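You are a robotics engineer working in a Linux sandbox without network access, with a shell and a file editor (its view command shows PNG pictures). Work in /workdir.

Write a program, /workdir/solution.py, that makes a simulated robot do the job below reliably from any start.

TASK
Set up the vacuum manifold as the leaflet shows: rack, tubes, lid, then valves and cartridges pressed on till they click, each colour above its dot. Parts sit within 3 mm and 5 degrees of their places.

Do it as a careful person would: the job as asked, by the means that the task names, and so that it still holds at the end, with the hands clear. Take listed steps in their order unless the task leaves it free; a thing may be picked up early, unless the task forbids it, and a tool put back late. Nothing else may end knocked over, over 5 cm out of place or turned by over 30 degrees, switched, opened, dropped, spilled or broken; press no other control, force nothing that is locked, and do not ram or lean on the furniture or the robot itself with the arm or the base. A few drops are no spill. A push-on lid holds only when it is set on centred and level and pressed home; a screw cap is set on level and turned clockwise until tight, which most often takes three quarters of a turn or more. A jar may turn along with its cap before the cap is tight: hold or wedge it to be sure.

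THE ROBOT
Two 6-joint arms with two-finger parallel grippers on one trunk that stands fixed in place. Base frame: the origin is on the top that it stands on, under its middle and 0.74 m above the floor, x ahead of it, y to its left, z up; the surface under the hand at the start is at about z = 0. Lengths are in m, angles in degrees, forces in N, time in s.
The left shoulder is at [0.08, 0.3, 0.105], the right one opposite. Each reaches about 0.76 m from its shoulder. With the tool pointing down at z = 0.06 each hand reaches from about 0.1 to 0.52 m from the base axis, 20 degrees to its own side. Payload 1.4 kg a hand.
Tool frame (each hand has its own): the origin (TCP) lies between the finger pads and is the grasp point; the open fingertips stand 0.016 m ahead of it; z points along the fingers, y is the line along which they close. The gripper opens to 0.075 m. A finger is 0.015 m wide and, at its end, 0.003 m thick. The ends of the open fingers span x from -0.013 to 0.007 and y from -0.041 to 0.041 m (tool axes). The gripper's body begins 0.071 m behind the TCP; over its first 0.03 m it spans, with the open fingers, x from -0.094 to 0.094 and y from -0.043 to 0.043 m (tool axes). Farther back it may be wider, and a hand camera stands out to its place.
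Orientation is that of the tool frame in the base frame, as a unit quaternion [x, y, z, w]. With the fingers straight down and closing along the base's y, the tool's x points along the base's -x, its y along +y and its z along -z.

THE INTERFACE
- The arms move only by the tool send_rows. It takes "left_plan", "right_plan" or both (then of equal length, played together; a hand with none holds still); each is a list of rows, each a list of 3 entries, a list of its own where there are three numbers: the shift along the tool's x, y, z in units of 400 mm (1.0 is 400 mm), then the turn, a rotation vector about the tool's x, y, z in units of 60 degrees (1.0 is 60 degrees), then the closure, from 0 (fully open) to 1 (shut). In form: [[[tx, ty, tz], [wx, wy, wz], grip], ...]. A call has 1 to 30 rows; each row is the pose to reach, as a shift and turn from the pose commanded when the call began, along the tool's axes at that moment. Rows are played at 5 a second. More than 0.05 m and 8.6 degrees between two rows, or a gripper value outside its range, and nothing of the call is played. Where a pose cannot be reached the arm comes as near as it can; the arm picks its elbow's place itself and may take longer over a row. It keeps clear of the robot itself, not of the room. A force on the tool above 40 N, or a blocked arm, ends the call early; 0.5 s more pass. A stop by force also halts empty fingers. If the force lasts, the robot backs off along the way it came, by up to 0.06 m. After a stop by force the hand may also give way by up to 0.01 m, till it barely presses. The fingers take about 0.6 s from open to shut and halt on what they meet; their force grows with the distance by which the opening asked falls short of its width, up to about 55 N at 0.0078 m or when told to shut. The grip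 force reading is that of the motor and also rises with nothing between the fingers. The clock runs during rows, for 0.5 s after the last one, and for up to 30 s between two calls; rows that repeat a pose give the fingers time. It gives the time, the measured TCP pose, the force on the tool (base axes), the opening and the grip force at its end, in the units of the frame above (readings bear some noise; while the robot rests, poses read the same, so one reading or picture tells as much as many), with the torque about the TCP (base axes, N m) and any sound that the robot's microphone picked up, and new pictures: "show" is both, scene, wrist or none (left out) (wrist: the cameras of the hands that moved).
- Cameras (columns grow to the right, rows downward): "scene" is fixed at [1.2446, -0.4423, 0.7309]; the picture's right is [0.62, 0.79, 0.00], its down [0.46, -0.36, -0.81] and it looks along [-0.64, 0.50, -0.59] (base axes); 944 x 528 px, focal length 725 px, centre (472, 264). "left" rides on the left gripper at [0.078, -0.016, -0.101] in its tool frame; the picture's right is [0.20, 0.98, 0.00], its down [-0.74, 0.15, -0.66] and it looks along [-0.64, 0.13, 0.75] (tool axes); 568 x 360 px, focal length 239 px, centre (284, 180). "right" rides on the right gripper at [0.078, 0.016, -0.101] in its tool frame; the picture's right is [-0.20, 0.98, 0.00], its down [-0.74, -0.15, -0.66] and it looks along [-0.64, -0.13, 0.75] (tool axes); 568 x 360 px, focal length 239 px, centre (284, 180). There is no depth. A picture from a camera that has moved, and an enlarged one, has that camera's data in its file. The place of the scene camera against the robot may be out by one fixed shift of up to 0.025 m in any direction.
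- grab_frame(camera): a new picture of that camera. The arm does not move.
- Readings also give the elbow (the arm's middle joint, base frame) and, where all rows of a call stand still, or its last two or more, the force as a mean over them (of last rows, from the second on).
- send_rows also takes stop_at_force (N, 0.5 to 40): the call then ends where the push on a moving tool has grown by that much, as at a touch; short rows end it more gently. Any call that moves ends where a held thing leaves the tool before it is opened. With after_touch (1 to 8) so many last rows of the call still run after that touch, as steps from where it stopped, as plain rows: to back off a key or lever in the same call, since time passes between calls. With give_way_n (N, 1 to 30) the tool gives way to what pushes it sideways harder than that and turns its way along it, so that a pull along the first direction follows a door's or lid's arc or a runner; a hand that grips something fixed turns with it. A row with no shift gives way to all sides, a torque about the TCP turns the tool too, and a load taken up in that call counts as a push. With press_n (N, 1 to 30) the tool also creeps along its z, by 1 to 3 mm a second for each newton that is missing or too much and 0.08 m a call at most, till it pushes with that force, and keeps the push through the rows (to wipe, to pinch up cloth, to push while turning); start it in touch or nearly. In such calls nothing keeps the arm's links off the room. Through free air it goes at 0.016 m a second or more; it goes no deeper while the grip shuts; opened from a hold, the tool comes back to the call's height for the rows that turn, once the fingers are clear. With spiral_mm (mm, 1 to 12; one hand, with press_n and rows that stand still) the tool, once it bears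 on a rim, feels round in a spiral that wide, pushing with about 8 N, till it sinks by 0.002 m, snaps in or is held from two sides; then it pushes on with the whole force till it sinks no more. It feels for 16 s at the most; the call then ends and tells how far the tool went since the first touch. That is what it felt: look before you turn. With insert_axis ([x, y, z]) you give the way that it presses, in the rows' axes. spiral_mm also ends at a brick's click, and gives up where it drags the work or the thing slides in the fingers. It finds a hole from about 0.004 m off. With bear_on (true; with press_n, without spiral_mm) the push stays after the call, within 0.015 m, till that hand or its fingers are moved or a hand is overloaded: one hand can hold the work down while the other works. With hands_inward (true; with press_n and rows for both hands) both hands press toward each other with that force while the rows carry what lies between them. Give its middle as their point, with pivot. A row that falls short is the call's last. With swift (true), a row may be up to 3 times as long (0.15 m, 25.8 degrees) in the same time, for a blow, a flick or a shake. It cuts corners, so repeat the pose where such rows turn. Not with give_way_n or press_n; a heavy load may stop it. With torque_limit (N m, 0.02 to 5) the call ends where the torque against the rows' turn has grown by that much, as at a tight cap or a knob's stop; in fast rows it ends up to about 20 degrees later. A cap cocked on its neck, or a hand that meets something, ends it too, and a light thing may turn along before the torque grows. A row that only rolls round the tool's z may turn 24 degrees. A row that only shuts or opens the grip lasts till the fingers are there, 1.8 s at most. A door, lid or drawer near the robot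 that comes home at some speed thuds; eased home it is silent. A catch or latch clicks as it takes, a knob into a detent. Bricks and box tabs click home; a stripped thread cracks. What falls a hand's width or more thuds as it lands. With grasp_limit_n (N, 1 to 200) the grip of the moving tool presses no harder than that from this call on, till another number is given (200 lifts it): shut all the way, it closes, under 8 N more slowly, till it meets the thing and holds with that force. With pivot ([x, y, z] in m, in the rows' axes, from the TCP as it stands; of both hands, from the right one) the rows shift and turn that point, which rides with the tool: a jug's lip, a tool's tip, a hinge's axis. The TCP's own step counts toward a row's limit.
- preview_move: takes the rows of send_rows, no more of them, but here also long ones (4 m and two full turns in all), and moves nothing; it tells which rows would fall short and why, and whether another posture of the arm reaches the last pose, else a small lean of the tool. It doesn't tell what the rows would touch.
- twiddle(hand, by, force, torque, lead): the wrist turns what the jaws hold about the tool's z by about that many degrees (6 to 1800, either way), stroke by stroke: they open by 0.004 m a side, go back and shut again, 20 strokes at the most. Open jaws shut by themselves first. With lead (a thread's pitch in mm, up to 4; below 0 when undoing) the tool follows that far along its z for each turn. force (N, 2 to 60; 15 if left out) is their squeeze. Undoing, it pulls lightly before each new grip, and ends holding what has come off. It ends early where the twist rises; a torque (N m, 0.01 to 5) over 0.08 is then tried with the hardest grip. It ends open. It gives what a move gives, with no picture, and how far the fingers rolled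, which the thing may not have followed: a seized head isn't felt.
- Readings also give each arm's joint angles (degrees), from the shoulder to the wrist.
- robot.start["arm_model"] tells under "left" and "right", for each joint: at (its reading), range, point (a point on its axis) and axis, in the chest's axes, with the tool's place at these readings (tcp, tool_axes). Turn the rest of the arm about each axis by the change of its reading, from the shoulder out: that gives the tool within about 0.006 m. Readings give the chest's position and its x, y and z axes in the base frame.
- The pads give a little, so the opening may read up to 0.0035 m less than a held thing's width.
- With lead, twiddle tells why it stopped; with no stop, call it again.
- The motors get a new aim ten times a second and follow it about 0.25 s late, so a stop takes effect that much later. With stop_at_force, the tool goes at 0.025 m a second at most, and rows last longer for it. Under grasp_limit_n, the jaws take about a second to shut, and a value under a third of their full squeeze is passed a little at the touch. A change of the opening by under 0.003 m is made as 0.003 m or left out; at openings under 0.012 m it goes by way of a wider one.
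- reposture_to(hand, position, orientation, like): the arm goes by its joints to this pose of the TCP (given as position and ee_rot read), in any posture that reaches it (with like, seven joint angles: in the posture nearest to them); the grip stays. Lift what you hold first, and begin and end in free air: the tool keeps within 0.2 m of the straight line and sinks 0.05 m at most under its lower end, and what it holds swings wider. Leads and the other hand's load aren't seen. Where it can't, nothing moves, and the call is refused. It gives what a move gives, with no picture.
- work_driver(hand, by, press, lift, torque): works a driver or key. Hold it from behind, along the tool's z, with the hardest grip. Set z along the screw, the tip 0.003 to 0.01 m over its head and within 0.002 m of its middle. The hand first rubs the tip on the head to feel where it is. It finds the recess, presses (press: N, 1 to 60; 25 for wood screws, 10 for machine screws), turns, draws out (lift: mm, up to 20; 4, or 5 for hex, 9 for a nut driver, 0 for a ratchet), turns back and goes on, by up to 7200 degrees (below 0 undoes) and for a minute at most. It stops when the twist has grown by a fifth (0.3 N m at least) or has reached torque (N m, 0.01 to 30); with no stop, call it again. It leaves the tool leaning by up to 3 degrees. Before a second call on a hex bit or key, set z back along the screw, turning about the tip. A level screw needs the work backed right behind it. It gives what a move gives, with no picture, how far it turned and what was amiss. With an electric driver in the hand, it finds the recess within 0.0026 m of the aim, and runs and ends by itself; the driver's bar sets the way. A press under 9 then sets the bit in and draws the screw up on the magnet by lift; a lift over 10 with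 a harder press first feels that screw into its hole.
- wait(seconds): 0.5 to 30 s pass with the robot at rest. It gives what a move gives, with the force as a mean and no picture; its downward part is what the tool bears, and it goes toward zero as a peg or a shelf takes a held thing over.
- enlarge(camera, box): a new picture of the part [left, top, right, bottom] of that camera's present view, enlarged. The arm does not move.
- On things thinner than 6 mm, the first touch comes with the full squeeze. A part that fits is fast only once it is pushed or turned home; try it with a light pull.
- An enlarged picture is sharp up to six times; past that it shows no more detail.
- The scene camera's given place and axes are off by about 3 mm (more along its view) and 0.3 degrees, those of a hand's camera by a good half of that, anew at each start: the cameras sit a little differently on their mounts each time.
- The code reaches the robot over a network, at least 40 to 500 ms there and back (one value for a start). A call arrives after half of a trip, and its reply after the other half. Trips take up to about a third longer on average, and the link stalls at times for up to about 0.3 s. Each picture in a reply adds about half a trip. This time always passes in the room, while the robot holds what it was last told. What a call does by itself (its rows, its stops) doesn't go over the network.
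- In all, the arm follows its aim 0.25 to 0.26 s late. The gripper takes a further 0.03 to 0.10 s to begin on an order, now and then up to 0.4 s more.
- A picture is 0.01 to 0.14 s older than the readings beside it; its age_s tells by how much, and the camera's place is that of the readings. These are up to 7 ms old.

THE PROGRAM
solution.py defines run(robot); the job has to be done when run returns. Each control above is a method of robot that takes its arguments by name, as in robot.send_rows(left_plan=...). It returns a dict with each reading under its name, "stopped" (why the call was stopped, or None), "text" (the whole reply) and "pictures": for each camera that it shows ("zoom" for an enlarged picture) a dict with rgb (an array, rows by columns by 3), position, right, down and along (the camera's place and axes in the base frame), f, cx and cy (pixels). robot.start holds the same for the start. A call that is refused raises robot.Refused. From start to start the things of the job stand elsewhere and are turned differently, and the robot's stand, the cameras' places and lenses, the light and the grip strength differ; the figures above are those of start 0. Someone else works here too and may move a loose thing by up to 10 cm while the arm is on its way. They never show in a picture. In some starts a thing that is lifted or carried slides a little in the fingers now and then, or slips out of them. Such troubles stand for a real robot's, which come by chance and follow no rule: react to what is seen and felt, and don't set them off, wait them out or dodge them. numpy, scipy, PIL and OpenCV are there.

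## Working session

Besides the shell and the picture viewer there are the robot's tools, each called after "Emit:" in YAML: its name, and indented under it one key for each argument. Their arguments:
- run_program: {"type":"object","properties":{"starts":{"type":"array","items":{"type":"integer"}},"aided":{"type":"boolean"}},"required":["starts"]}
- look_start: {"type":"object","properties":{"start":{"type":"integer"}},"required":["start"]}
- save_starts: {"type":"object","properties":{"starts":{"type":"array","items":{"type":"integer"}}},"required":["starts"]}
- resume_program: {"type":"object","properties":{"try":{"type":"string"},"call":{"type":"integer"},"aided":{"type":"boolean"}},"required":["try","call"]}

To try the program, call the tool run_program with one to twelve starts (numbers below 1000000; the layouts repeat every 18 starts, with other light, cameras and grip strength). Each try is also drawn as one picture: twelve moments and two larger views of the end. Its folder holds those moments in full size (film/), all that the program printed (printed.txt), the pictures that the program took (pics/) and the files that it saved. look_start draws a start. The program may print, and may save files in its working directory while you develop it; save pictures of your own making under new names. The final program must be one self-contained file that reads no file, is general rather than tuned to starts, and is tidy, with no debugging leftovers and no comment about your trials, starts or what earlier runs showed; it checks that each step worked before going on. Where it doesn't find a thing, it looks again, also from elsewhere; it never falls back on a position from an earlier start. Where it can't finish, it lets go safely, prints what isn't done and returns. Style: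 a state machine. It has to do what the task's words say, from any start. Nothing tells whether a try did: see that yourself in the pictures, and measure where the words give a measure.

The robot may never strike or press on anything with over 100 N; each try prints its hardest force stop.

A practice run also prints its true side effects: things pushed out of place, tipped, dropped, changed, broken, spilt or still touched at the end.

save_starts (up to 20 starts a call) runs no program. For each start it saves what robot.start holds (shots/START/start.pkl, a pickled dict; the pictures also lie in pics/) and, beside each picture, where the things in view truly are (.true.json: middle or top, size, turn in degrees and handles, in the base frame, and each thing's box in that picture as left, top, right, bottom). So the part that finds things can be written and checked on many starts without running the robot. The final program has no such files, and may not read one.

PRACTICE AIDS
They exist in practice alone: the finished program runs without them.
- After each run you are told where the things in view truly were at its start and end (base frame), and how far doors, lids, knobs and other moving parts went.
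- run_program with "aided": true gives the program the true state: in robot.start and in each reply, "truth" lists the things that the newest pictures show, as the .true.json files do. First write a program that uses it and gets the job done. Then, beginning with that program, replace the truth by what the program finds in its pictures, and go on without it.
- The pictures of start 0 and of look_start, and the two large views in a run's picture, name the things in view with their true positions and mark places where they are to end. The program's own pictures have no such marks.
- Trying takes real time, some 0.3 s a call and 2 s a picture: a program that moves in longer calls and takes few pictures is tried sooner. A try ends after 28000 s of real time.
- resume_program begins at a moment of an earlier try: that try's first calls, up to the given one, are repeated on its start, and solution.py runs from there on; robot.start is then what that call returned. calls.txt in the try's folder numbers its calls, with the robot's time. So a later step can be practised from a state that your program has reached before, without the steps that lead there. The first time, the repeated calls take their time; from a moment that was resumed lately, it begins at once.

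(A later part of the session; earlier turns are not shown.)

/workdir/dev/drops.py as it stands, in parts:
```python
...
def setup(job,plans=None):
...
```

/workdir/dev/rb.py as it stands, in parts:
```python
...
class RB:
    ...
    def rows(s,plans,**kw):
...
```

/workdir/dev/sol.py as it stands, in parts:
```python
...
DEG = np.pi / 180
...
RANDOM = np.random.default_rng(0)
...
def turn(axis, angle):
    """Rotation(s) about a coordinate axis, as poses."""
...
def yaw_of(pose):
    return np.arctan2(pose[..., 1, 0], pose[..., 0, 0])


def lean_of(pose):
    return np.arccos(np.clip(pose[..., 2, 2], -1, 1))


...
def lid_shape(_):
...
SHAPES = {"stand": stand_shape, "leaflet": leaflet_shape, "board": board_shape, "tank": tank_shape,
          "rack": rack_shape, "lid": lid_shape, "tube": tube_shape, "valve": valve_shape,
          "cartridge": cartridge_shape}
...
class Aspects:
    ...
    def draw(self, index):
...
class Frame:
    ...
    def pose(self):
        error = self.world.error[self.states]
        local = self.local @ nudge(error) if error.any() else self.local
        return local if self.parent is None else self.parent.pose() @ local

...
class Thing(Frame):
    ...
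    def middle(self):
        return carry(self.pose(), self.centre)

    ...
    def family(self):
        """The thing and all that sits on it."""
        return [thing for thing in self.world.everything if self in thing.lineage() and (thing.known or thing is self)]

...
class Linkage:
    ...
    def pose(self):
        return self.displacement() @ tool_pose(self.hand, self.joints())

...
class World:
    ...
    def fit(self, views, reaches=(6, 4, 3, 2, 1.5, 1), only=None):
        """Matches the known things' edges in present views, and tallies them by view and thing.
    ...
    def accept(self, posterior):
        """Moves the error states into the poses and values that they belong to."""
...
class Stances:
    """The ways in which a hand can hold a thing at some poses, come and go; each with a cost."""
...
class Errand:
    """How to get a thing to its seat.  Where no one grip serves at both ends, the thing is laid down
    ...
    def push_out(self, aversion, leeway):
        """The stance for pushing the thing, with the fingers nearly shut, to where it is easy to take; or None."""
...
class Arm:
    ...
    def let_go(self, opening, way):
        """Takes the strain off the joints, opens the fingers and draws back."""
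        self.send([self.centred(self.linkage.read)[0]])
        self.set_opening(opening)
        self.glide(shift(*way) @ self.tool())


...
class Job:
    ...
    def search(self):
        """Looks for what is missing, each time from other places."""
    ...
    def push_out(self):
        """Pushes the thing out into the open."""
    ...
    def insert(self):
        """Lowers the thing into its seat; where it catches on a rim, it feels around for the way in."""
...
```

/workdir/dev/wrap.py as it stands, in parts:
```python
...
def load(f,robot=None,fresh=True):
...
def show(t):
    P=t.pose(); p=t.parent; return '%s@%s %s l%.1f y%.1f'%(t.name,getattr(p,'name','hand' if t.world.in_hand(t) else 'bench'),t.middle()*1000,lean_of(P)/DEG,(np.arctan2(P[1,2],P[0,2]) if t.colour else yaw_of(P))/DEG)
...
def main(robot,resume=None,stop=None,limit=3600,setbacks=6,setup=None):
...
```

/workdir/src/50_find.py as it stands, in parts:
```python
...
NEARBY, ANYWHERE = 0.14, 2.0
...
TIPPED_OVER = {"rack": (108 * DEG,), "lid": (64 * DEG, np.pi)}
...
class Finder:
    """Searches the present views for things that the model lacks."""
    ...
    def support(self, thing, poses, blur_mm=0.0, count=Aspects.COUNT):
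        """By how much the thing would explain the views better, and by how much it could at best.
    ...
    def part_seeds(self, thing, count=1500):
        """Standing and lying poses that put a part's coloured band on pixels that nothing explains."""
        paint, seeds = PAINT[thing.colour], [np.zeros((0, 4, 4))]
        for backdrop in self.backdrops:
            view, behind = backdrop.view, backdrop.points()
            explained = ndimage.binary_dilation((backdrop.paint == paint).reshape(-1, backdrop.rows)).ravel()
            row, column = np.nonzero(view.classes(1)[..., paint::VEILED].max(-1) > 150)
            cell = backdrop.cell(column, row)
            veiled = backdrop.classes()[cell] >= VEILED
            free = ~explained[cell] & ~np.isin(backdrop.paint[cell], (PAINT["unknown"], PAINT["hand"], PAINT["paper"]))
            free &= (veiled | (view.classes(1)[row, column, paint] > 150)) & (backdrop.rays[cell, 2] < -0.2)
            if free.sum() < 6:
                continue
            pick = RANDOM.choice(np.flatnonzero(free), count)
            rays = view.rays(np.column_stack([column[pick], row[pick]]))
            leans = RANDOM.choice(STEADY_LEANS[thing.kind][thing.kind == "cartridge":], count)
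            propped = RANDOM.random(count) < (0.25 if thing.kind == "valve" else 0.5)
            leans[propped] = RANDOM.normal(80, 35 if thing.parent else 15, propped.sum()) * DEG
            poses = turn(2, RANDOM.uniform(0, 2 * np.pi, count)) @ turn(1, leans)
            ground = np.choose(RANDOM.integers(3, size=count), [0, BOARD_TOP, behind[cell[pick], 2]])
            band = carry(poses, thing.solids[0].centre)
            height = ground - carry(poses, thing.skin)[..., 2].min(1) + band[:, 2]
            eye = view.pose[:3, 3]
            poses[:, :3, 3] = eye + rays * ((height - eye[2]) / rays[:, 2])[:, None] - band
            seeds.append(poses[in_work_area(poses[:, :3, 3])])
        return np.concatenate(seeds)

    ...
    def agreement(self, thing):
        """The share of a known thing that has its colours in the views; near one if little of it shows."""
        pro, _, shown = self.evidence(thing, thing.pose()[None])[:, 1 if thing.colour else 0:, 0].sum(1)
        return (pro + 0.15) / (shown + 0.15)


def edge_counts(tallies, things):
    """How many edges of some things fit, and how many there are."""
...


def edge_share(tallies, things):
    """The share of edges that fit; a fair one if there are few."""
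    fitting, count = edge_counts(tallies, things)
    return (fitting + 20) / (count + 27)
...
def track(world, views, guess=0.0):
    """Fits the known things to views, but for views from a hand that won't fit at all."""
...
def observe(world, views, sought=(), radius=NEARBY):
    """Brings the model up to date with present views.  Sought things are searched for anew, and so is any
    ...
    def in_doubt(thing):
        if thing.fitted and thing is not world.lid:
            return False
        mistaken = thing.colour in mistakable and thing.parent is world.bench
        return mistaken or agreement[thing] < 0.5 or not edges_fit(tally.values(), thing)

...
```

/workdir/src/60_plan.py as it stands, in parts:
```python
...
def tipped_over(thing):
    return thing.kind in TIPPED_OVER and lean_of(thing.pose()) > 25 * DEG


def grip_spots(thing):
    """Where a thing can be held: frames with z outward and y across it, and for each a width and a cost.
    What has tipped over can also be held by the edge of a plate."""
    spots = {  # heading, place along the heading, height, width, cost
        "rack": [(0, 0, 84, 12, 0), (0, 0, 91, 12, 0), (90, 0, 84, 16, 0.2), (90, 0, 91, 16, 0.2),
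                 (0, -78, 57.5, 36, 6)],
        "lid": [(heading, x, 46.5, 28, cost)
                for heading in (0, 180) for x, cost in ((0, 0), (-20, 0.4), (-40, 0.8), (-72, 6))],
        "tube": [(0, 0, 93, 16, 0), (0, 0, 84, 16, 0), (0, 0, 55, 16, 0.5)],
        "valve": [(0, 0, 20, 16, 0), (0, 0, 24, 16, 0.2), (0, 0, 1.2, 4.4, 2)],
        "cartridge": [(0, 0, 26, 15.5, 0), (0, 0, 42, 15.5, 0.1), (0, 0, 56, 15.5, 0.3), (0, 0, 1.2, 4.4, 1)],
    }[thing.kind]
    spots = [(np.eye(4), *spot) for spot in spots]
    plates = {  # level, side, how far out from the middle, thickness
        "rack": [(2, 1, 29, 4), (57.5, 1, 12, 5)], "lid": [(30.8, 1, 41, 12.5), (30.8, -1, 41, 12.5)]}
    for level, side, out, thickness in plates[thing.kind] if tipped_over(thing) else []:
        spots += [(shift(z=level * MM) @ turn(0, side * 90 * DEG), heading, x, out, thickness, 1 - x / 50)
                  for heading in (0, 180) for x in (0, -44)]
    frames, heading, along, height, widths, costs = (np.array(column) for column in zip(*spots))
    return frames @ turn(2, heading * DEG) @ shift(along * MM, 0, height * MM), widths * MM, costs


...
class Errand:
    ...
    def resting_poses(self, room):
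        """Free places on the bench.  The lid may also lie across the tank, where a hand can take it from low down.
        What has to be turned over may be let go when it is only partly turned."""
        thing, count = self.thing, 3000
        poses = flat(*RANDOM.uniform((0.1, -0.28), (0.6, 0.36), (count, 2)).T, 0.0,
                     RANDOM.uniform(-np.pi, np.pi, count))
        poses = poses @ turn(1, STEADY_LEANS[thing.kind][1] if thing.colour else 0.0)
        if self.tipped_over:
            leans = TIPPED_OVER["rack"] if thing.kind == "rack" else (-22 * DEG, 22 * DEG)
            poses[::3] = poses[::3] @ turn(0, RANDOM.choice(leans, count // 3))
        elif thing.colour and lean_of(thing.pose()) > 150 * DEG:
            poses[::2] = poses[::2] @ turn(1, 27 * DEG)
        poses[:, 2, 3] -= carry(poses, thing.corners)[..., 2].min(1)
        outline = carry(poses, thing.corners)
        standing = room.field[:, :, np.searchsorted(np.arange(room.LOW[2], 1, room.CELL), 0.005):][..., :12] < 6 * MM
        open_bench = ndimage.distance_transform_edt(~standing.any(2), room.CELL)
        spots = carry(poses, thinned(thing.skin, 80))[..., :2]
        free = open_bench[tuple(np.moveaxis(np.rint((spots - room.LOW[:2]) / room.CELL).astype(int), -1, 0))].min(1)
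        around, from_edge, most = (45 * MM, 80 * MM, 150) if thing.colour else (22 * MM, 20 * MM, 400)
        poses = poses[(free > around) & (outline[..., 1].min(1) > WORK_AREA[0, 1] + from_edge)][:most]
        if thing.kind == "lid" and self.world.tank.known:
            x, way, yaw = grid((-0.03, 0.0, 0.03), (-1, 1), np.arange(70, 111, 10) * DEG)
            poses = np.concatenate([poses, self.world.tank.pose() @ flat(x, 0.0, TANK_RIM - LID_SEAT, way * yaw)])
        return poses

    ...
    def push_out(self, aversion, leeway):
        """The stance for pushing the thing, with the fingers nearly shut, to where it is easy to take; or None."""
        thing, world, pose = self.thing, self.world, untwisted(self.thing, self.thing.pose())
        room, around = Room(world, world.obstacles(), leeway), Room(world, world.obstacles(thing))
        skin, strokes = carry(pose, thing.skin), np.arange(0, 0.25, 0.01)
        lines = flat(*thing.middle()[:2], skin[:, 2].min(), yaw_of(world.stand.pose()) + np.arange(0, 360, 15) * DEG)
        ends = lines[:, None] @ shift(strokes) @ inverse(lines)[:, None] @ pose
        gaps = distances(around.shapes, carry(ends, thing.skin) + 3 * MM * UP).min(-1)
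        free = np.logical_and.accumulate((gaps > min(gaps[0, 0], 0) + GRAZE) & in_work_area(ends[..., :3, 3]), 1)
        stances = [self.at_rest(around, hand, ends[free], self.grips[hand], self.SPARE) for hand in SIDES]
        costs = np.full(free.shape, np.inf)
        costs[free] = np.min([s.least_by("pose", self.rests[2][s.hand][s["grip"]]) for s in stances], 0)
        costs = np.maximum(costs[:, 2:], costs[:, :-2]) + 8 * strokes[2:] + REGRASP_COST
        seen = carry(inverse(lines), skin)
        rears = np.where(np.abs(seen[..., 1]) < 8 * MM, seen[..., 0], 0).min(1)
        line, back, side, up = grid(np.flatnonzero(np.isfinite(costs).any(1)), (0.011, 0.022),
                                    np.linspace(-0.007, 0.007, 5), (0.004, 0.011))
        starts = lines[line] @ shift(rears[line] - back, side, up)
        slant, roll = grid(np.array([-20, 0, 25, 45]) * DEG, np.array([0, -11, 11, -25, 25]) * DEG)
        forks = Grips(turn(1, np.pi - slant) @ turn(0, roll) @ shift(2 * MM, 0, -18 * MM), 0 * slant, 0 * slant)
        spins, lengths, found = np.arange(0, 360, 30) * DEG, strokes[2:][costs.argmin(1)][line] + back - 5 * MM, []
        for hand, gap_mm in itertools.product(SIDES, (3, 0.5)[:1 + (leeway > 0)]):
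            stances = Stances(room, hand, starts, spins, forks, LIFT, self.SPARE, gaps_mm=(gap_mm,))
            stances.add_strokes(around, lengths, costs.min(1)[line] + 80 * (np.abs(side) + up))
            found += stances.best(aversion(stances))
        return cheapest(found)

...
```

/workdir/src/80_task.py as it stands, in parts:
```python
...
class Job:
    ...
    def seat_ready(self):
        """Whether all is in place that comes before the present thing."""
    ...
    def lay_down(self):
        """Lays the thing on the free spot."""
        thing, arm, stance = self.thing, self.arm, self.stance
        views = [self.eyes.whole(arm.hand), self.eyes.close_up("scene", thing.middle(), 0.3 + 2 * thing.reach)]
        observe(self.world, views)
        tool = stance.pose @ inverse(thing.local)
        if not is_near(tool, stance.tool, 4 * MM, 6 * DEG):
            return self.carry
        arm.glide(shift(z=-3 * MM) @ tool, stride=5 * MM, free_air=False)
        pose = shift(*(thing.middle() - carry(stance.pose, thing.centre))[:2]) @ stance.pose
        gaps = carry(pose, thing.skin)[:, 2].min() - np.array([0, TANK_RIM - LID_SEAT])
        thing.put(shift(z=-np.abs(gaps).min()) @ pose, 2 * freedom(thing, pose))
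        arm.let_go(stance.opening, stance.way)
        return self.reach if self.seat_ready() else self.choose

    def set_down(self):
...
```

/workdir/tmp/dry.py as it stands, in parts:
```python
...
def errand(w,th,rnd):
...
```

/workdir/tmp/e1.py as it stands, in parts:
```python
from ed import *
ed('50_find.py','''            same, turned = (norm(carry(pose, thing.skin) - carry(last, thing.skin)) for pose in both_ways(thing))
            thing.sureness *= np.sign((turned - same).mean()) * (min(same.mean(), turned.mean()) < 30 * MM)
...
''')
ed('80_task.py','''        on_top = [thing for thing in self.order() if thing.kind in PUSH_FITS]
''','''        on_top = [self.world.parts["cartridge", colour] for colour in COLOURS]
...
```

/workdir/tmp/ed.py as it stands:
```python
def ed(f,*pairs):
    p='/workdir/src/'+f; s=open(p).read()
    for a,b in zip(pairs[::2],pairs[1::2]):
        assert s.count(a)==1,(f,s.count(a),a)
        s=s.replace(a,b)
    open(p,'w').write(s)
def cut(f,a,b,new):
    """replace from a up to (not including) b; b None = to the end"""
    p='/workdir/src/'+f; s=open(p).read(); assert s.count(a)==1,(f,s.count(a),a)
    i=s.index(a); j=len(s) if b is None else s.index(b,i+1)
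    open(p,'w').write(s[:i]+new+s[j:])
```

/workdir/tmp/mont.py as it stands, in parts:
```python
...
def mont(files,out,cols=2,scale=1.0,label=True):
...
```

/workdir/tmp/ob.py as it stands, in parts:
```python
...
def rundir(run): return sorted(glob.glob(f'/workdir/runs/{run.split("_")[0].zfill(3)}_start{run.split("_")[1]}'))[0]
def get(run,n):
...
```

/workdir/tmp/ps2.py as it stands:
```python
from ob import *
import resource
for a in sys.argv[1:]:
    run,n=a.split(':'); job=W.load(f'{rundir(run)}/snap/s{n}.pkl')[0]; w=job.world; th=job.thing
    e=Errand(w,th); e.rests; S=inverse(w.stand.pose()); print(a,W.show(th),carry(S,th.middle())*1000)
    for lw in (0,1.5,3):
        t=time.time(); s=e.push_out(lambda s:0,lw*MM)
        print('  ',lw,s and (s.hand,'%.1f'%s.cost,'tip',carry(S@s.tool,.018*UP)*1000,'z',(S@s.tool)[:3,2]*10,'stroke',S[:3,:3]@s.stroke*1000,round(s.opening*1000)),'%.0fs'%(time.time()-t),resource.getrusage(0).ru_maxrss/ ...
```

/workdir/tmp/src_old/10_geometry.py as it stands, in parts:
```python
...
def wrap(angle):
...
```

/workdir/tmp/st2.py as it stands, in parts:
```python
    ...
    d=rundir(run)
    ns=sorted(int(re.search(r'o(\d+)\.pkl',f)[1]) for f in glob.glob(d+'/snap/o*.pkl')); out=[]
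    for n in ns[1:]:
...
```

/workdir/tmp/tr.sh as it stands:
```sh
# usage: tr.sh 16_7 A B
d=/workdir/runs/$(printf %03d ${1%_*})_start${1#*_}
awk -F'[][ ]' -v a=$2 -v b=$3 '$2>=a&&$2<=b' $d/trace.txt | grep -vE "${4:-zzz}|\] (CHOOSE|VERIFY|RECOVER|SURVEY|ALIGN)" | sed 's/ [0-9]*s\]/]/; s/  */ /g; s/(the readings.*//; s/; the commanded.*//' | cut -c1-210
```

View /workdir/tmp/m.png

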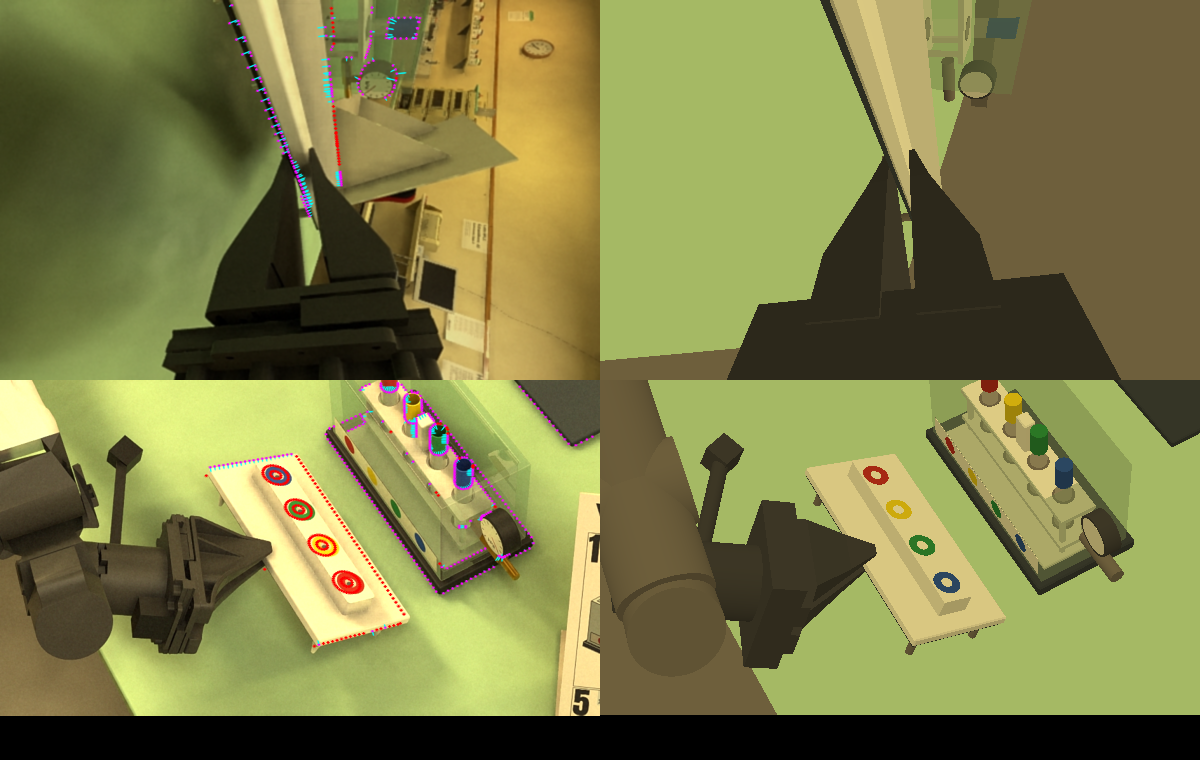

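```bash
cd /workdir/tmp; grep -n "tipped_over" ../src/*.py ../dev/drops.py; python3 - <<'E'
from ed import *
ed('50_find.py','''        if thing.fitted and thing is not world.lid:
            return False
''','''        if thing.fitted and thing is not world.lid or thing is world.leaflet and radius < ANYWHERE:
            return False
''')
ed('60_plan.py','''    return thing.kind in TIPPED_OVER and lean_of(thing.pose()) > 25 * DEG
''','''    return lean_of(thing.pose()) > (150 if thing.colour else 25) * DEG
''','''in plates[thing.kind] if tipped_over(thing) else []:''','''in plates.get(thing.kind, []) if tipped_over(thing) else []:''',
'''        if self.tipped_over:
            leans = TIPPED_OVER["rack"] if thing.kind == "rack" else (-22 * DEG, 22 * DEG)
            poses[::3] = poses[::3] @ turn(0, RANDOM.choice(leans, count // 3))
        elif thing.colour and lean_of(thing.pose()) > 150 * DEG:
            poses[::2] = poses[::2] @ turn(1, 27 * DEG)
''','''        if self.tipped_over:
            leans = {"rack": TIPPED_OVER["rack"], "lid": (-22 * DEG, 22 * DEG)}.get(thing.kind, (27 * DEG,))
            poses[::3] = poses[::3] @ turn(1 if thing.colour else 0, RANDOM.choice(leans, count // 3))
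''')
ed('80_task.py','''        """Lays the thing on the free spot."""''','''        """Lays the thing on the free spot.  One that was turned over has to be looked for anew."""''',
'''        arm.let_go(stance.opening, stance.way)
        return self.reach if self.seat_ready() else self.choose
''','''        thing.known = not self.errand.tipped_over
        arm.let_go(stance.opening, stance.way)
        return self.reach if thing.known and self.seat_ready() else self.choose
''')
E
cd ..; python3 build.py; cd tmp; sh tr.sh 22_81 0 500 "settle\|REACH\|look" | grep -B6 -A3 "missed\|don't\|reach" | cut -c1-190 | head -50; sh tr.sh 22_79 100 125 settle | cut -c1-190; sh tr.sh 22_80 0 900 settle | grep -B5 "fell short" | cut -c1-190
```

```text
../src/60_plan.py:169:def tipped_over(thing):
../src/60_plan.py:188:    for level, side, out, thickness in plates[thing.kind] if tipped_over(thing) else []:
../src/60_plan.py:304:        self.world, self.thing, self.tipped_over = world, thing, tipped_over(thing)
../src/60_plan.py:330:        if self.tipped_over:
../dev/drops.py:11:        if h and job.errand.tipped_over: plan[h.kind]=[]
[297] look 2.1s left hand [0.8 1.3 0. ] red tube@bench [523.9 11.3 102.2] l46.7 y-95.0;
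[297] REACH red tube 
[300] look 1.9s left hand [0.3 0.4 0. ] 
[300] GRASP red tube@bench [523.8 11.5 101.5] l46.4 y-95.4 left slant 120 at [-8.5 -0. 85.8] open 34 cost 5.5 q [-20. 37. 79. 15. 65. 41.] 
[300] settle 0.3 in 0
[303] settle 1.0 in 2
[304] !! Setback: the fingers missed the red tube
[307] SEARCH 
[317] look 5.1s left hand [ 0.1 -0. 0. ] red tube@bench [524.1 11. 97.8] l43.6 y-96.6;
[317] REACH red tube 
--
[392] look 2.7s left hand [-0. 0.1 0. ] 
[392] REACH red tube 
[398] look 2.1s left hand [ 0.2 1. -0.2] red tube@bench [524.5 11.1 98.2] l44.2 y-97.3;
[398] GRASP red tube@bench [524.5 11.1 98.2] l44.2 y-97.3 left slant 120 at [-8.5 0. 85.8] open 22 cost 11.4 q [-20. 34. 87. 2. 65. 37.] 
[400] settle 0.9 in 2
[403] settle 5.1 in 2
[403] !! Setback: the fingers don't get to the red tube
[403] INSPECT 
[407] look 2.9s left hand [-1.3 -0.5 -0.9] red tube@bench [528.3 12.4 99.4] l47.2 y-101.9;
[407] REACH red tube 
[103] look 2.2s left hand [ 0.2 -0.2 -0.3] 
[103] GRASP blue tube@bench [296.1 127.2 7.9] l89.6 y179.9 left slant -90 at [13. -0. 86.] open 34 cost 6.3 q [-30. 6. 124. 45. 10. -30.] 
[106] CARRY w 14.8 
[107] LAY_DOWN 
[109] look 0.3s left hand [-0.5 -0.6 -0.1] inhand [-1.2 0. 0.4 -0. -0.8 0. ];
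[113] REACH blue tube 
[117] look 1.6s left hand [-0.4 -0.8 0. ] 
[117] GRASP blue tube@bench [214.5 265.6 7.8] l89.9 y-134.7 left slant 75 at [-11.1 -0. 93.9] open 34 cost 2.3 q [-65. -22. 151. 56. -14. 70.] 
[119] send_rows TEXT ["left hand out of reach, approached as far as the arm can: row 4 (row 4: the arm would meet the robot's body; short by 0.004 m and 0.0 degrees)"] None
[119] !! Setback: the left arm fell short of a pose
[121] REACH blue tube 
[125] look 1.7s left hand [-0.3 -0.1 -0. ] 
[125] GRASP blue tube@bench [214.6 265.5 7.8] l90.1 y-135.1 left slant 90 at [-11. -0. 91.] open 34 cost 3.6 q [-46. -29. 150. 58. -0. 89.] 
[579] REACH yellow cartridge 
[587] look 2.2s right hand [ 0.1 -0.5 -0.8] 
[587] GRASP yellow cartridge@stand [255.3 21.2 44.2] l0.1 y-88.1 right slant -40 at [ 5.5 -0. 51.7] open 34 cost 4.3 q [ 84. 24. 106. 53. 38. -85.] 
[590] CARRY w 14.2 
[591] send_rows TEXT ['right hand out of reach, approached as far as the arm can: row 10 (row 10: the arm would meet the other arm; short by 0.015 m and 6.0 degrees)'] None
[591] !! Setback: the right arm fell short of a pose
```

```bash
cd /workdir/tmp; python3 ps2.py 22_83:837; python3 - <<'E'
from ed import *
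ed('60_plan.py','''np.array([0, -11, 11, -25, 25]) * DEG)''','''np.array([0, -11, 11, -25, 25, -42, 42]) * DEG)''')
E
cd ..; python3 build.py; cd tmp;  python3 ps2.py 22_83:837 22_83:782
```

```text
22_83:837 red cartridge@bench [647.7 100.6   8.9] l87.6 y-2.8 [353.8  87.1   8.9]
   0 None 0s 248
   1.5 None 0s 248
   3 None 0s 248
22_83:837 red cartridge@bench [647.7 100.6   8.9] l87.6 y-2.8 [353.8  87.1   8.9]
   0 None 0s 248
   1.5 None 0s 248
   3 None 0s 248
22_83:782 green cartridge@bench [212.6  41.6  15. ] l88.0 y-179.3 [-80.7  23.7  15.2]
   0 ('left', '6.7', 'tip', array([-34.7,  30.7,  17. ]), 'z', array([ -0.,  -0., -10.]), 'stroke', array([-66.,   0.,   0.]), 6) 2s 248
   1.5 ('left', '6.5', 'tip', array([-34.7,  30.7,  17. ]), 'z', array([ -0.,  -0., -10.]), 'stroke', array([-66.,   0.,   0.]), 6) 4s 248
   3 ('left', '6.5', 'tip', array([-34.7,  30.7,  17. ]), 'z', array([ -0.,  -0., -10.]), 'stroke', array([-66.,   0.,   0.]), 6) 4s 248
```

```bash
cd /workdir/tmp; python3 - <<'E'
from ob import *
job=W.load(f'{rundir("22_83")}/snap/s837.pkl')[0]; w=job.world; th=job.thing
e=Errand(w,th); e.rests
ok=Stances.keep
def keep(s,rows): n=len(s['cost']); ok(s,rows); print('keep',s.hand,n,len(s['cost']),end='; ')
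og=Stances.gap_at
def gap_at(s,*a): 
    g=og(s,*a)
    if len(g) and len(s.grips.tools)<30: print('gaps',np.sort(g)[::-1][:3]*1000)
    return g
Stances.keep=keep; Stances.gap_at=gap_at
oi=Stances.__init__
def init(s,room,hand,poses,*a,**k):
    print('\nposes',len(poses),np.unique((yaw_of(poses)/DEG).round()),poses[:,0,3].min(initial=9),poses[:,0,3].max(initial=0)); oi(s,room,hand,poses,*a,**k)
Stances.__init__=init
print(e.push_out(lambda s:0,0.003)); print(W.show(w.leaflet))
E
```

```text
poses 98 [-3.] 0.5530310652621931 0.8432649003674708
keep left 24892 2472; keep left 2472 0; keep left 0 0; keep left 0 0; 
poses 98 [-3.] 0.5530310652621931 0.8432649003674708
keep right 24892 1016; keep right 1016 0; keep right 0 0; keep right 0 0; 
poses 0 [] 9.0 0.0
keep left 0 0; keep left 0 0; keep left 0 0; keep left 0 0; keep left 0 0; keep left 0 0; 
poses 0 [] 9.0 0.0
keep left 0 0; keep left 0 0; keep left 0 0; keep left 0 0; keep left 0 0; keep left 0 0; 
poses 0 [] 9.0 0.0
keep right 0 0; keep right 0 0; keep right 0 0; keep right 0 0; keep right 0 0; keep right 0 0; 
poses 0 [] 9.0 0.0
keep right 0 0; keep right 0 0; keep right 0 0; keep right 0 0; keep right 0 0; keep right 0 0; None
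leaflet@bench [887.1 273.7 130. ] l0.0 y-4.8
```

```bash
cd /workdir/tmp; python3 - <<'E'
from ed import *
ed('60_plan.py','''np.arange(0, 360, 15) * DEG)
        ends''','''np.arange(0, 360, 5) * DEG)
        ends''')
E
cd ..; python3 build.py; cd tmp;  python3 ps2.py 22_83:837 22_83:782
```

```text
22_83:837 red cartridge@bench [647.7 100.6   8.9] l87.6 y-2.8 [353.8  87.1   8.9]
   0 None 1s 248
   1.5 None 1s 248
   3 None 1s 248
22_83:782 green cartridge@bench [212.6  41.6  15. ] l88.0 y-179.3 [-80.7  23.7  15.2]
   0 ('left', '6.7', 'tip', array([-34.7,  30.7,  17. ]), 'z', array([ -0.,  -0., -10.]), 'stroke', array([-66.,   0.,   0.]), 6) 8s 248
   1.5 ('left', '6.5', 'tip', array([-34.7,  30.7,  17. ]), 'z', array([ -0.,  -0., -10.]), 'stroke', array([-66.,   0.,   0.]), 6) 13s 248
   3 ('left', '6.5', 'tip', array([-34.7,  30.7,  17. ]), 'z', array([ -0.,  -0., -10.]), 'stroke', array([-66.,   0.,   0.]), 6) 14s 248
```

```bash
cd /workdir/tmp; python3 - <<'E'
from ed import *
ed('60_plan.py','''np.arange(0, 360, 5) * DEG)
        ends''','''np.arange(0, 360, 15) * DEG)
        ends''','''-25, 25, -42, 42])''','''-25, 25])''')
E
cd ..; python3 build.py; cd tmp; (timeout 560 python3 rg.py 18_37 18_39 18_41 > a.txt & timeout 560 python3 rg.py 18_52 22_78 >b.txt; wait); cat a.txt b.txt | cut -c1-160
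```

```text
  18_37 102 green tube not found UNKNOWN
  18_37 120 green tube@bench [366.2  86.1  59.3] l9.7 y-98.8 err [0.1 5.4 1.2]
  18_37 120 blue tube not found UNKNOWN
  18_37 139 blue tube not found UNKNOWN
  18_37 139 red valve not found UNKNOWN
  18_37 151 blue tube not found UNKNOWN
  18_37 151 red valve not found UNKNOWN
  18_37 163 blue tube not found UNKNOWN
  18_37 163 red valve not found UNKNOWN
  18_37 175 green tube@bench [375.5  76.8  54.9] l13.4 y156.3 err [ 9.4 -4.4 -3.4]
  18_37 175 blue tube@bench [259.3  83.9  70.4] l0.1 y38.2 err [-2.8  2.7 12. ]
  18_37 175 red valve not found UNKNOWN
  18_37 193 green tube not found UNKNOWN
  18_37 193 blue tube@bench [276.4 104.3  50.3] l17.0 y-95.7 err [ 1.3 19.1 -8. ]
  18_37 201 red tube not found UNKNOWN
  18_37 201 red valve@bench [343.5 120.3  22.5] l0.0 y34.0 err [ 72.5 156.9  -4.8]
  18_37 206 green tube not found UNKNOWN
  18_37 206 red valve not found UNKNOWN
  18_37 219 green tube@bench [391.   54.8  48.1] l95.2 y-132.3 err [  8.  -27.4 -10.3]
  18_37 231 green tube not found UNKNOWN
  18_37 306 red tube not found known
  18_37 615 green cartridge not found known
  18_37 671 yellow cartridge not found known
18_37 118 median 1.0
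  18_39 245 lid not found UNKNOWN
18_39 50 median 1.3
  18_41 437 green cartridge not found known
18_41 47 median 1.7
  18_52 152 blue valve not found UNKNOWN
  18_52 461 green cartridge not found known
  18_52 507 yellow cartridge@bench [268.2  20.3  72.9] l177.1 y100.3 err [-3.5 -3.4 27.7]
18_52 49 median 1.9
  22_78 97 blue valve not found UNKNOWN
  22_78 159 green tube@bench [404.9  49.5  57.7] l175.3 y175.4 err [-37.   10.5  45.4]
  22_78 321 lid not found UNKNOWN
  22_78 559 green cartridge not found known
  22_78 609 yellow cartridge@bench [260.6  16.5  73.6] l168.5 y-163.9 err [-1.7  2.5 28.4]
22_78 59 median 1.1
```

```bash
cd /workdir/tmp; sh tr.sh 18_37 84 260 "settle|REACH" | cut -c1-230 | head -48; sh tr.sh 18_39 238 256 settle; sh tr.sh 22_78 312 332 settle;  sh tr.sh 22_78 604 625 settle; sh tr.sh 18_52 503 520 settle
```

```text
[85] RELEASE off [ 0.8 -0.7 1.9 0.8 -0.2 0.1] 
[91] look 2.9s left hand [ 0.3 -0.9 -0. ] 
[91] SEARCH 
[98] look 10.3s left hand [ 2.6 0.2 -2.1] yellow tube@bench [210.9 81.9 7.8] l90.0 y91.3; blue tube@bench [263.9 80.9 7.8] l90.1 y85.2;
[102] look 3.0s left hand [-0.1 -0.8 0.2] LOST green tube;
[102] GRASP blue tube@bench [263.9 81.2 7.8] l90.1 y85.2 left slant 67 at [-12.7 0. 96.2] open 34 cost 2.8 q [ -18. -7. 145. 32. 21. -104.] 
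[106] !! Setback: the fingers missed the blue tube
[109] SEARCH 
[116] look 9.8s left hand [ 1.3 0.4 -0.1] green tube@bench [393.4 153.5 7.8] l89.9 y-109.2; blue tube@bench [269.9 155.2 7.8] l90.0 y-94.1;
[120] look 4.0s left hand [1.2 0.1 0.7] LOST yellow tube; LOST blue tube;
[120] SEARCH 
[128] look 9.4s left hand [ 0.9 0.1 -0.1] blue tube@bench [269.4 155.1 7.8] l89.9 y-93.5; red valve@bench [322.1 109.8 22.5] l0.1 y104.8;
[128] SEARCH 
[135] look 3.6s left hand [-0.4 -0. 0. ] 
[139] look 3.1s left hand [ 0.6 -0.5 0.3] LOST blue tube; LOST red valve;
[139] SEARCH 
[147] look 7.2s left hand [ 0.7 -0. -0.2] blue tube@bench [272.5 154.8 7.8] l90.0 y-99.6; red valve@bench [323.6 109.9 22.5] l0.2 y109.1;
[151] look 2.5s left hand [ 0.2 -0.2 -0. ] LOST blue tube; LOST red valve;
[151] SEARCH 
[159] look 7.2s left hand [ 0.3 -0.1 -0.1] blue tube@bench [268.9 155.2 7.8] l89.9 y-93.0; red valve@bench [323.6 109.9 22.5] l0.3 y114.2;
[163] look 2.7s left hand [ 0.4 -0.2 0. ] LOST blue tube; LOST red valve;
[163] SEARCH 
[171] look 6.8s left hand [ 0.6 -0. 0. ] blue tube@bench [259.9 83.6 3.7] l90.7 y79.8; red valve@bench [323.6 109.9 22.5] l0.4 y118.3;
[171] INSPECT 
[175] look 2.6s left hand [ 0.3 0.4 -0. ] LOST green tube; LOST blue tube; LOST red valve;
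[175] SEARCH 
[184] look 8.0s left hand [ 1. 1.3 -0.1] green tube@bench [394.8 153.2 7.8] l89.8 y-112.0; blue tube@bench [260.4 83.9 3.7] l90.7 y80.2; red valve@bench [323.8 110.3 22.5] l0.5 y120.9;
[184] INSPECT 
[189] look 2.5s left hand [ 0.2 -0.7 -0. ] 
[193] look 2.4s left hand [-1.7 -1.6 0.4] LOST green tube; LOST blue tube;
[193] SEARCH 
[201] look 10.5s left hand [ 0.4 0.1 -0.2] stand@bench [299.6 23.7 23. ] l0.0 y-3.1; yellow tube@stand [224.7 90.1 58.3] l0.1 y-128.1; green tube@bench [408.5 133.8 30.6] l57.4 y-117.0; blue tube@stand [276.7 8
[206] look 2.1s left hand [0.4 0.6 0.1] LOST green tube; LOST red valve;
[206] SEARCH 
[214] look 5.1s left hand [ 0.6 0.5 -0.3] red tube@stand [331.2 86.1 58.3] l2.0 y29.4; green tube@bench [408.4 133.7 30.5] l57.1 y-116.9; red valve@stand [270. -36.5 27.1] l0.6 y146.3;
[219] look 1.8s left hand [ 0.9 0.2 -0.3] LOST green tube;
[219] SEARCH 
[227] look 4.0s left hand [ 0.3 0.4 -0.1] green tube@bench [408.5 133.8 30.3] l57.3 y-116.9;
[231] look 1.3s left hand [0.7 0.2 0. ] LOST green tube;
[231] SEARCH 
[239] look 2.2s left hand [0.4 0.7 0. ] green tube@stand [382.1 83.9 58.2] l1.7 y58.4;
[243] look 0.9s left hand [-0.3 0.4 -0.8] 
[243] GRASP green tube@stand [382.2 84. 58.3] l1.9 y56.3 left slant 60 at [-10.5 0. 96.8] open 34 cost 0.8 q [-34. -13. 140. -6. -2. -4.] 
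[247] CARRY w 15.0 
[254] look 0.5s left hand [-0.3 -0.1 0.9] inhand [-1.1 0. -0.4 -0. -0.5 0. ];
[260] look 0.4s left hand [ 0.6 0.6 -0.9] inhand [-0.3 -0. -0.4 0. 0.5 -0. ];
[245] look 3.1s left hand [0.5 1.4 0.3] lid@bench [304.7 258.7 27.4] l0.6 y-72.4;
[245] REACH lid 
[249] look 2.2s left hand [ 0.1 -0.9 -0.5] 
[249] GRASP lid@bench [304.5 258.9 26.9] l0.6 y-72.7 left slant 54 at [-10.1 -0. 51.3] open 46 cost 1.4 q [ 20. -6. 134. 56. 54. 94.] 
[252] CARRY w 27.8 
[314] REACH lid 
[321] look 1.6s right hand [ 0.2 -0.4 0.2] LOST lid;
[321] SEARCH 
[328] look 8.4s right hand [-1. 0. -0.1] lid@bench [ 255.5 -278.7 27.7] l0.1 y150.7;
[328] REACH lid 
[331] look 1.7s right hand [ 0.8 -0.8 -0. ] 
[331] GRASP lid@bench [ 254.9 -278.3 26.9] l0.5 y150.6 right slant 0 at [ 2. -0. 57.5] open 46 cost 4.4 q [ 1. -5. 125. 61. 0. 31.] 
[609] look 1.1s right hand [ 0.7 -0.3 0.2] 
[609] GRASP yellow cartridge@stand [262.6 15.1 44.6] l0.7 y-170.2 right slant -40 at [ 5.5 0. 51.7] open 34 cost 4.2 q [ 34. 28. 101. 56. -40. 83.] 
[612] CARRY w 14.2 
[614] send_rows TEXT [] stopped in row 10 (right hand): the held thing left the tool
[614] !! Setback: the right arm stopped in row 10 (right hand): the held thing left the tool
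[614] SEARCH 
[623] look 3.8s right hand [-0.9 0.2 -0. ] yellow cartridge@bench [193.9 193.7 8.8] l87.2 y-134.2;
[623] REACH yellow cartridge 
[507] look 0.9s right hand [0.3 0.5 0.2] 
[507] GRASP yellow cartridge@stand [271.3 21.5 44.6] l0.7 y-161.7 right slant -40 at [ 5.5 -0. 51.7] open 34 cost 4.2 q [ 34. 30. 99. 56. -40. 82.] 
[511] CARRY w 14.0 
[513] LAY_DOWN 
[515] look 0.3s right hand [ 0.5 -0.2 -0.3] inhand [-0.7 -0. -0.4 -0. 1. -0. ];
[519] REACH yellow cartridge 
```

```bash
cd /workdir/tmp; python3 ob.py -v -q 18_39:245,245,245 18_37:91,98 | grep -v "^found" | cut -c1-250; python3 ob.py -v -q 22_78:609,609,609 18_52:507,507 | grep -v "^found"; python3 ob.py -m 22_78:609 >/dev/null
```

```text
 cand lid 0.39 [306. 257.  28.] 5; 0.29 [309. 262.  37.] 167; 0.28 [343. 219.  63.] 156; 0.25 [297. 265.  33.] 176;
18_39 245 5.5s []
 cand lid 0.41 [307. 261.  34.] 155; 0.35 [320. 267.  43.] 158; 0.24 [296. 269.  32.] 179; 0.21 [320. 276.  60.] 157;
18_39 245 5.6s []
 cand lid 0.36 [306. 258.  29.] 5; 0.32 [321. 275.  46.] 158; 0.25 [296. 268.  33.] 177; 0.00 [797. 330.  38.] 6;
18_39 245 5.9s []
 cand rack 0.63 [566.   1.  61.] 0; 0.59 [566.   1.  61.] 0; 0.52 [568.   2.  61.] 2; 0.19 [564.  11.  48.] 2;
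18_37 91 2.7s ['rack@tank [567.3   0.5  61.4] l0.1 y-6.2']
 cand board 1.41 [549. 239.   4.] 0; 1.41 [548. 239.   4.] 0; 1.38 [548. 239.   4.] 0; 1.36 [548. 242.   4.] 0;
 cand stand 1.69 [289.  18.  23.] 0; 1.69 [288.  19.  23.] 0; 1.18 [289.  19.  23.] 0; 1.17 [289.  19.  23.] 0;
 cand red tube 1.19 [313.  81.  58.] 0; -0.84 [209.  81.  58.] 0; -1.20 [261.  81.  58.] 0; -2.37 [632.  -5.  66.] 0;
 cand yellow tube 4.49 [209.  81.  58.] 0; -1.20 [261.  81.  58.] 0; -2.36 [632.  -5.  66.] 0; -2.66 [365.  81.  58.] 0;
 cand blue tube 4.13 [261.  81.  58.] 0; -2.36 [632.  -5.  66.] 0; -2.64 [365.  81.  58.] 0; -3.26 [501.   9.  66.] 0;
18_37 98 7.4s ['red tube@stand [313.3  81.4  58. ] l0.3 y-111.8', 'yellow tube@stand [208.8  81.5  58.4] l0.4 y15.3', 'blue tube@stand [261.5  81.8  57.9] l0.4 y-117.1', 'yellow cartridge@stand [313.1  19.2  44.7] l0.4 y-69.6', 'green cartridge@stand
 cand yellow cartridge -0.10 [262.  15.  45.] 0; -0.15 [265.  12.   4.] 89; -0.35 [263.  25.   9.] 87; -0.44 [298.  17.  45.] 87;
22_78 609 1.1s ['yellow cartridge@stand [262.6  15.1  44.6] l0.7 y-170.2']
 cand yellow cartridge -0.10 [262.  15.  45.] 0; -0.12 [236.  -6.  34.] 51; -0.32 [252.   5.  45.] 87; -0.33 [293.  27.   9.] 88;
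22_78 609 1.1s ['yellow cartridge@stand [262.6  15.1  44.6] l0.7 y-170.2']
 cand yellow cartridge -0.10 [262.  15.  45.] 0; -0.29 [252.   5.  45.] 87; -0.30 [282.  26.   9.] 87; -0.37 [297.  18.  45.] 87;
22_78 609 1.1s ['yellow cartridge@stand [262.6  15.1  44.6] l0.7 y-170.2']
 cand yellow cartridge -0.08 [244.  -4.  33.] 51; -0.13 [271.  21.  45.] 0; -0.23 [250.  11.   6.] 88; -0.34 [295.  33.   9.] 87;
18_52 507 1.4s ['yellow cartridge@stand [271.3  21.5  44.6] l0.7 y-161.7']
 cand yellow cartridge 0.29 [269.  23.  75.] 172; -0.09 [286.  28.  73.] 13; -0.13 [271.  21.  45.] 0; -0.20 [274.  22.  45.] 87;
18_52 507 1.8s ['yellow cartridge@bench [270.2  23.   75. ] l174.2 y-148.1']
```

View /workdir/tmp/m.png

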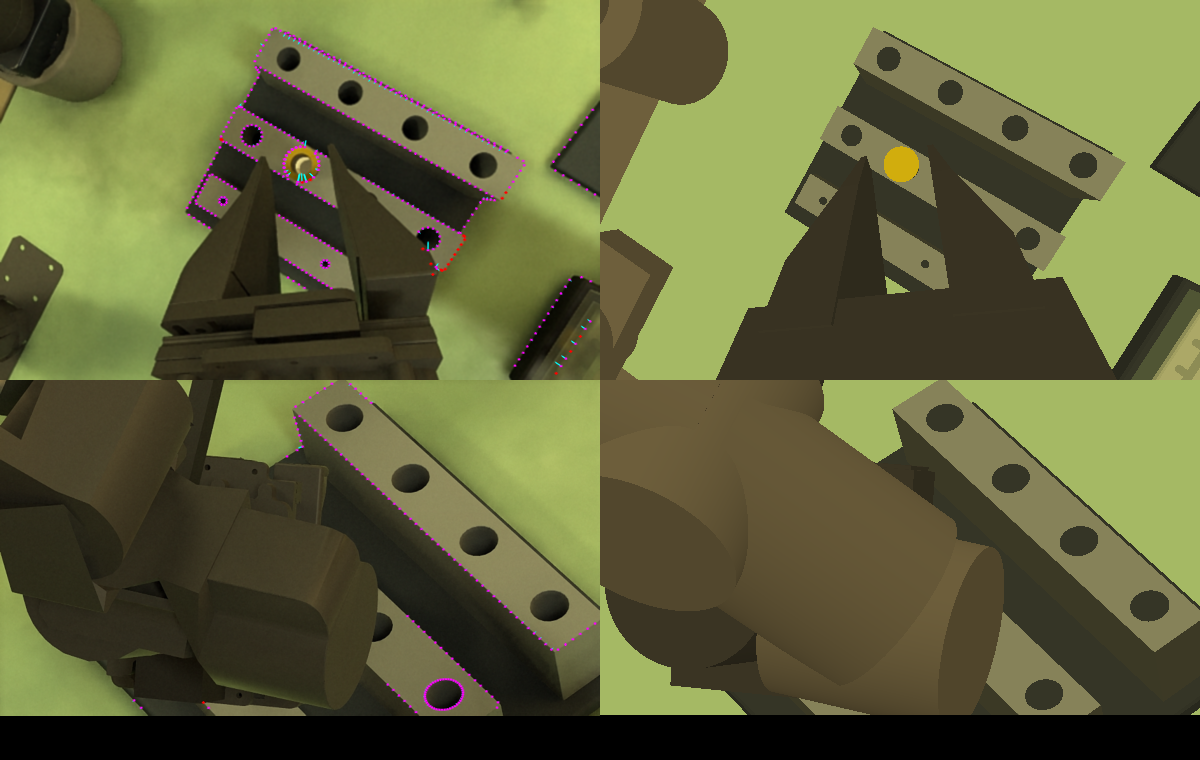

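```bash
cd /workdir/tmp; python3 - <<'E'
from ed import *
ed('50_find.py','''propped.sum()) * DEG''','''propped.sum()).clip(0, 130) * DEG''')
E
cd ..; python3 build.py; cd tmp; cat > gk.py <<'E'
from ob import *
import re,sol
def lid_shape0(_):
    s=sol.lid_shape(_); s[2].lines=[]; return s
for run in sys.argv[1:]:
    ns=sorted(int(re.search(r'o(\d+)\.pkl',f)[1]) for f in glob.glob(rundir(run)+'/snap/o*.pkl')); rows=[]
    for n in ns[2::3]:
        row=[n]
        for f in (lid_shape0,sol.lid_shape):
            SHAPES['lid']=f; w,views,sought=get(run,n)
            if not w.lid.known: break
            post,tally=track(w,views); w.accept(post)
            row+=[min(edge_share(tally.values(),[w.lid]),*(edge_share([t],[w.lid])+.08 for t in tally.values())),*(w.lid.middle()-w.hands['left'].pose()[:3,3])*1000]
        if len(row)==9: rows.append(row)
    R=np.array(rows); np.set_printoptions(precision=2)
    print(run,'share old',np.percentile(R[:,1],(0,10,50)),'new',np.percentile(R[:,5],(0,10,50)),'pos diff',np.abs(R[:,2:5]-R[:,6:9]).max(0),flush=True)
E
(python3 gk.py 18_39 18_41 22_76 > a.txt & python3 gk.py 18_52 22_78 22_80 >b.txt; wait); cat a.txt b.txt; python3 - <<'E'
from ob import *
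ot=Finder.try_out
def t(s,th,p,P):
    o=ot(s,th,p,P); post,tally=s.world.fit(s.views,(1,),th.family()); print(W.show(th),np.ravel(s.support(th,th.pose()[None])).round(2).tolist(),edge_counts(tally.values(),[th]),round(s.agreement(th),2),o[1]); return o
Finder.try_out=t
w,views,sought=get('18_39',245); observe(w,views,sought,*w.args)
mont([draw(w,v,600/v.size[0]) for v in views],'m.png',2)
E
```

```text
18_39 share old [0.73 0.74 0.82] new [0.72 0.74 0.82] pos diff [0.13 0.14 0.27]
18_41 share old [0.63 0.71 0.78] new [0.66 0.74 0.82] pos diff [0.11 0.1  0.03]
22_76 share old [0.61 0.74 0.74] new [0.61 0.74 0.74] pos diff [0.14 0.14 0.06]
18_52 share old [0.61 0.67 0.82] new [0.62 0.72 0.81] pos diff [0.24 0.31 0.16]
22_78 share old [0.45 0.7  0.77] new [0.39 0.73 0.79] pos diff [0.2  0.26 1.26]
22_80 share old [0.68 0.73 0.79] new [0.68 0.74 0.82] pos diff [0.24 0.17 0.16]
lid@bench [304.7 258.7  27.4] l1.0 y-72.5 [0.43, 1.43] [113. 193.] 0.7 0.0
lid@bench [312.4 261.6  41.1] l162.7 y110.8 [0.19, 0.48] [ 18. 140.] 0.37 0.0
lid@bench [345.  217.1  61.7] l154.4 y-54.5 [0.28, 0.66] [ 22. 322.] 0.43 0.0
```

```bash
cd /workdir; cp -r src tmp/src_025; cat > solution.py <<'E'
import sys; sys.path.insert(0,'/workdir/dev')
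import wrap, drops
PLANS=[dict(rack=[1],lid=[1,1],cartridge=[0,1]),dict(tube=[1,0,0,1],lid=[1],valve=[0,0,1]),dict(rack=[1],valve=[1,0,0,1],cartridge=[1,0,0,1])]
def run(robot): wrap.main(robot,limit=5000,setbacks=18,setup=lambda j:drops.setup(j,PLANS))
E
```

```text
(no output)
```

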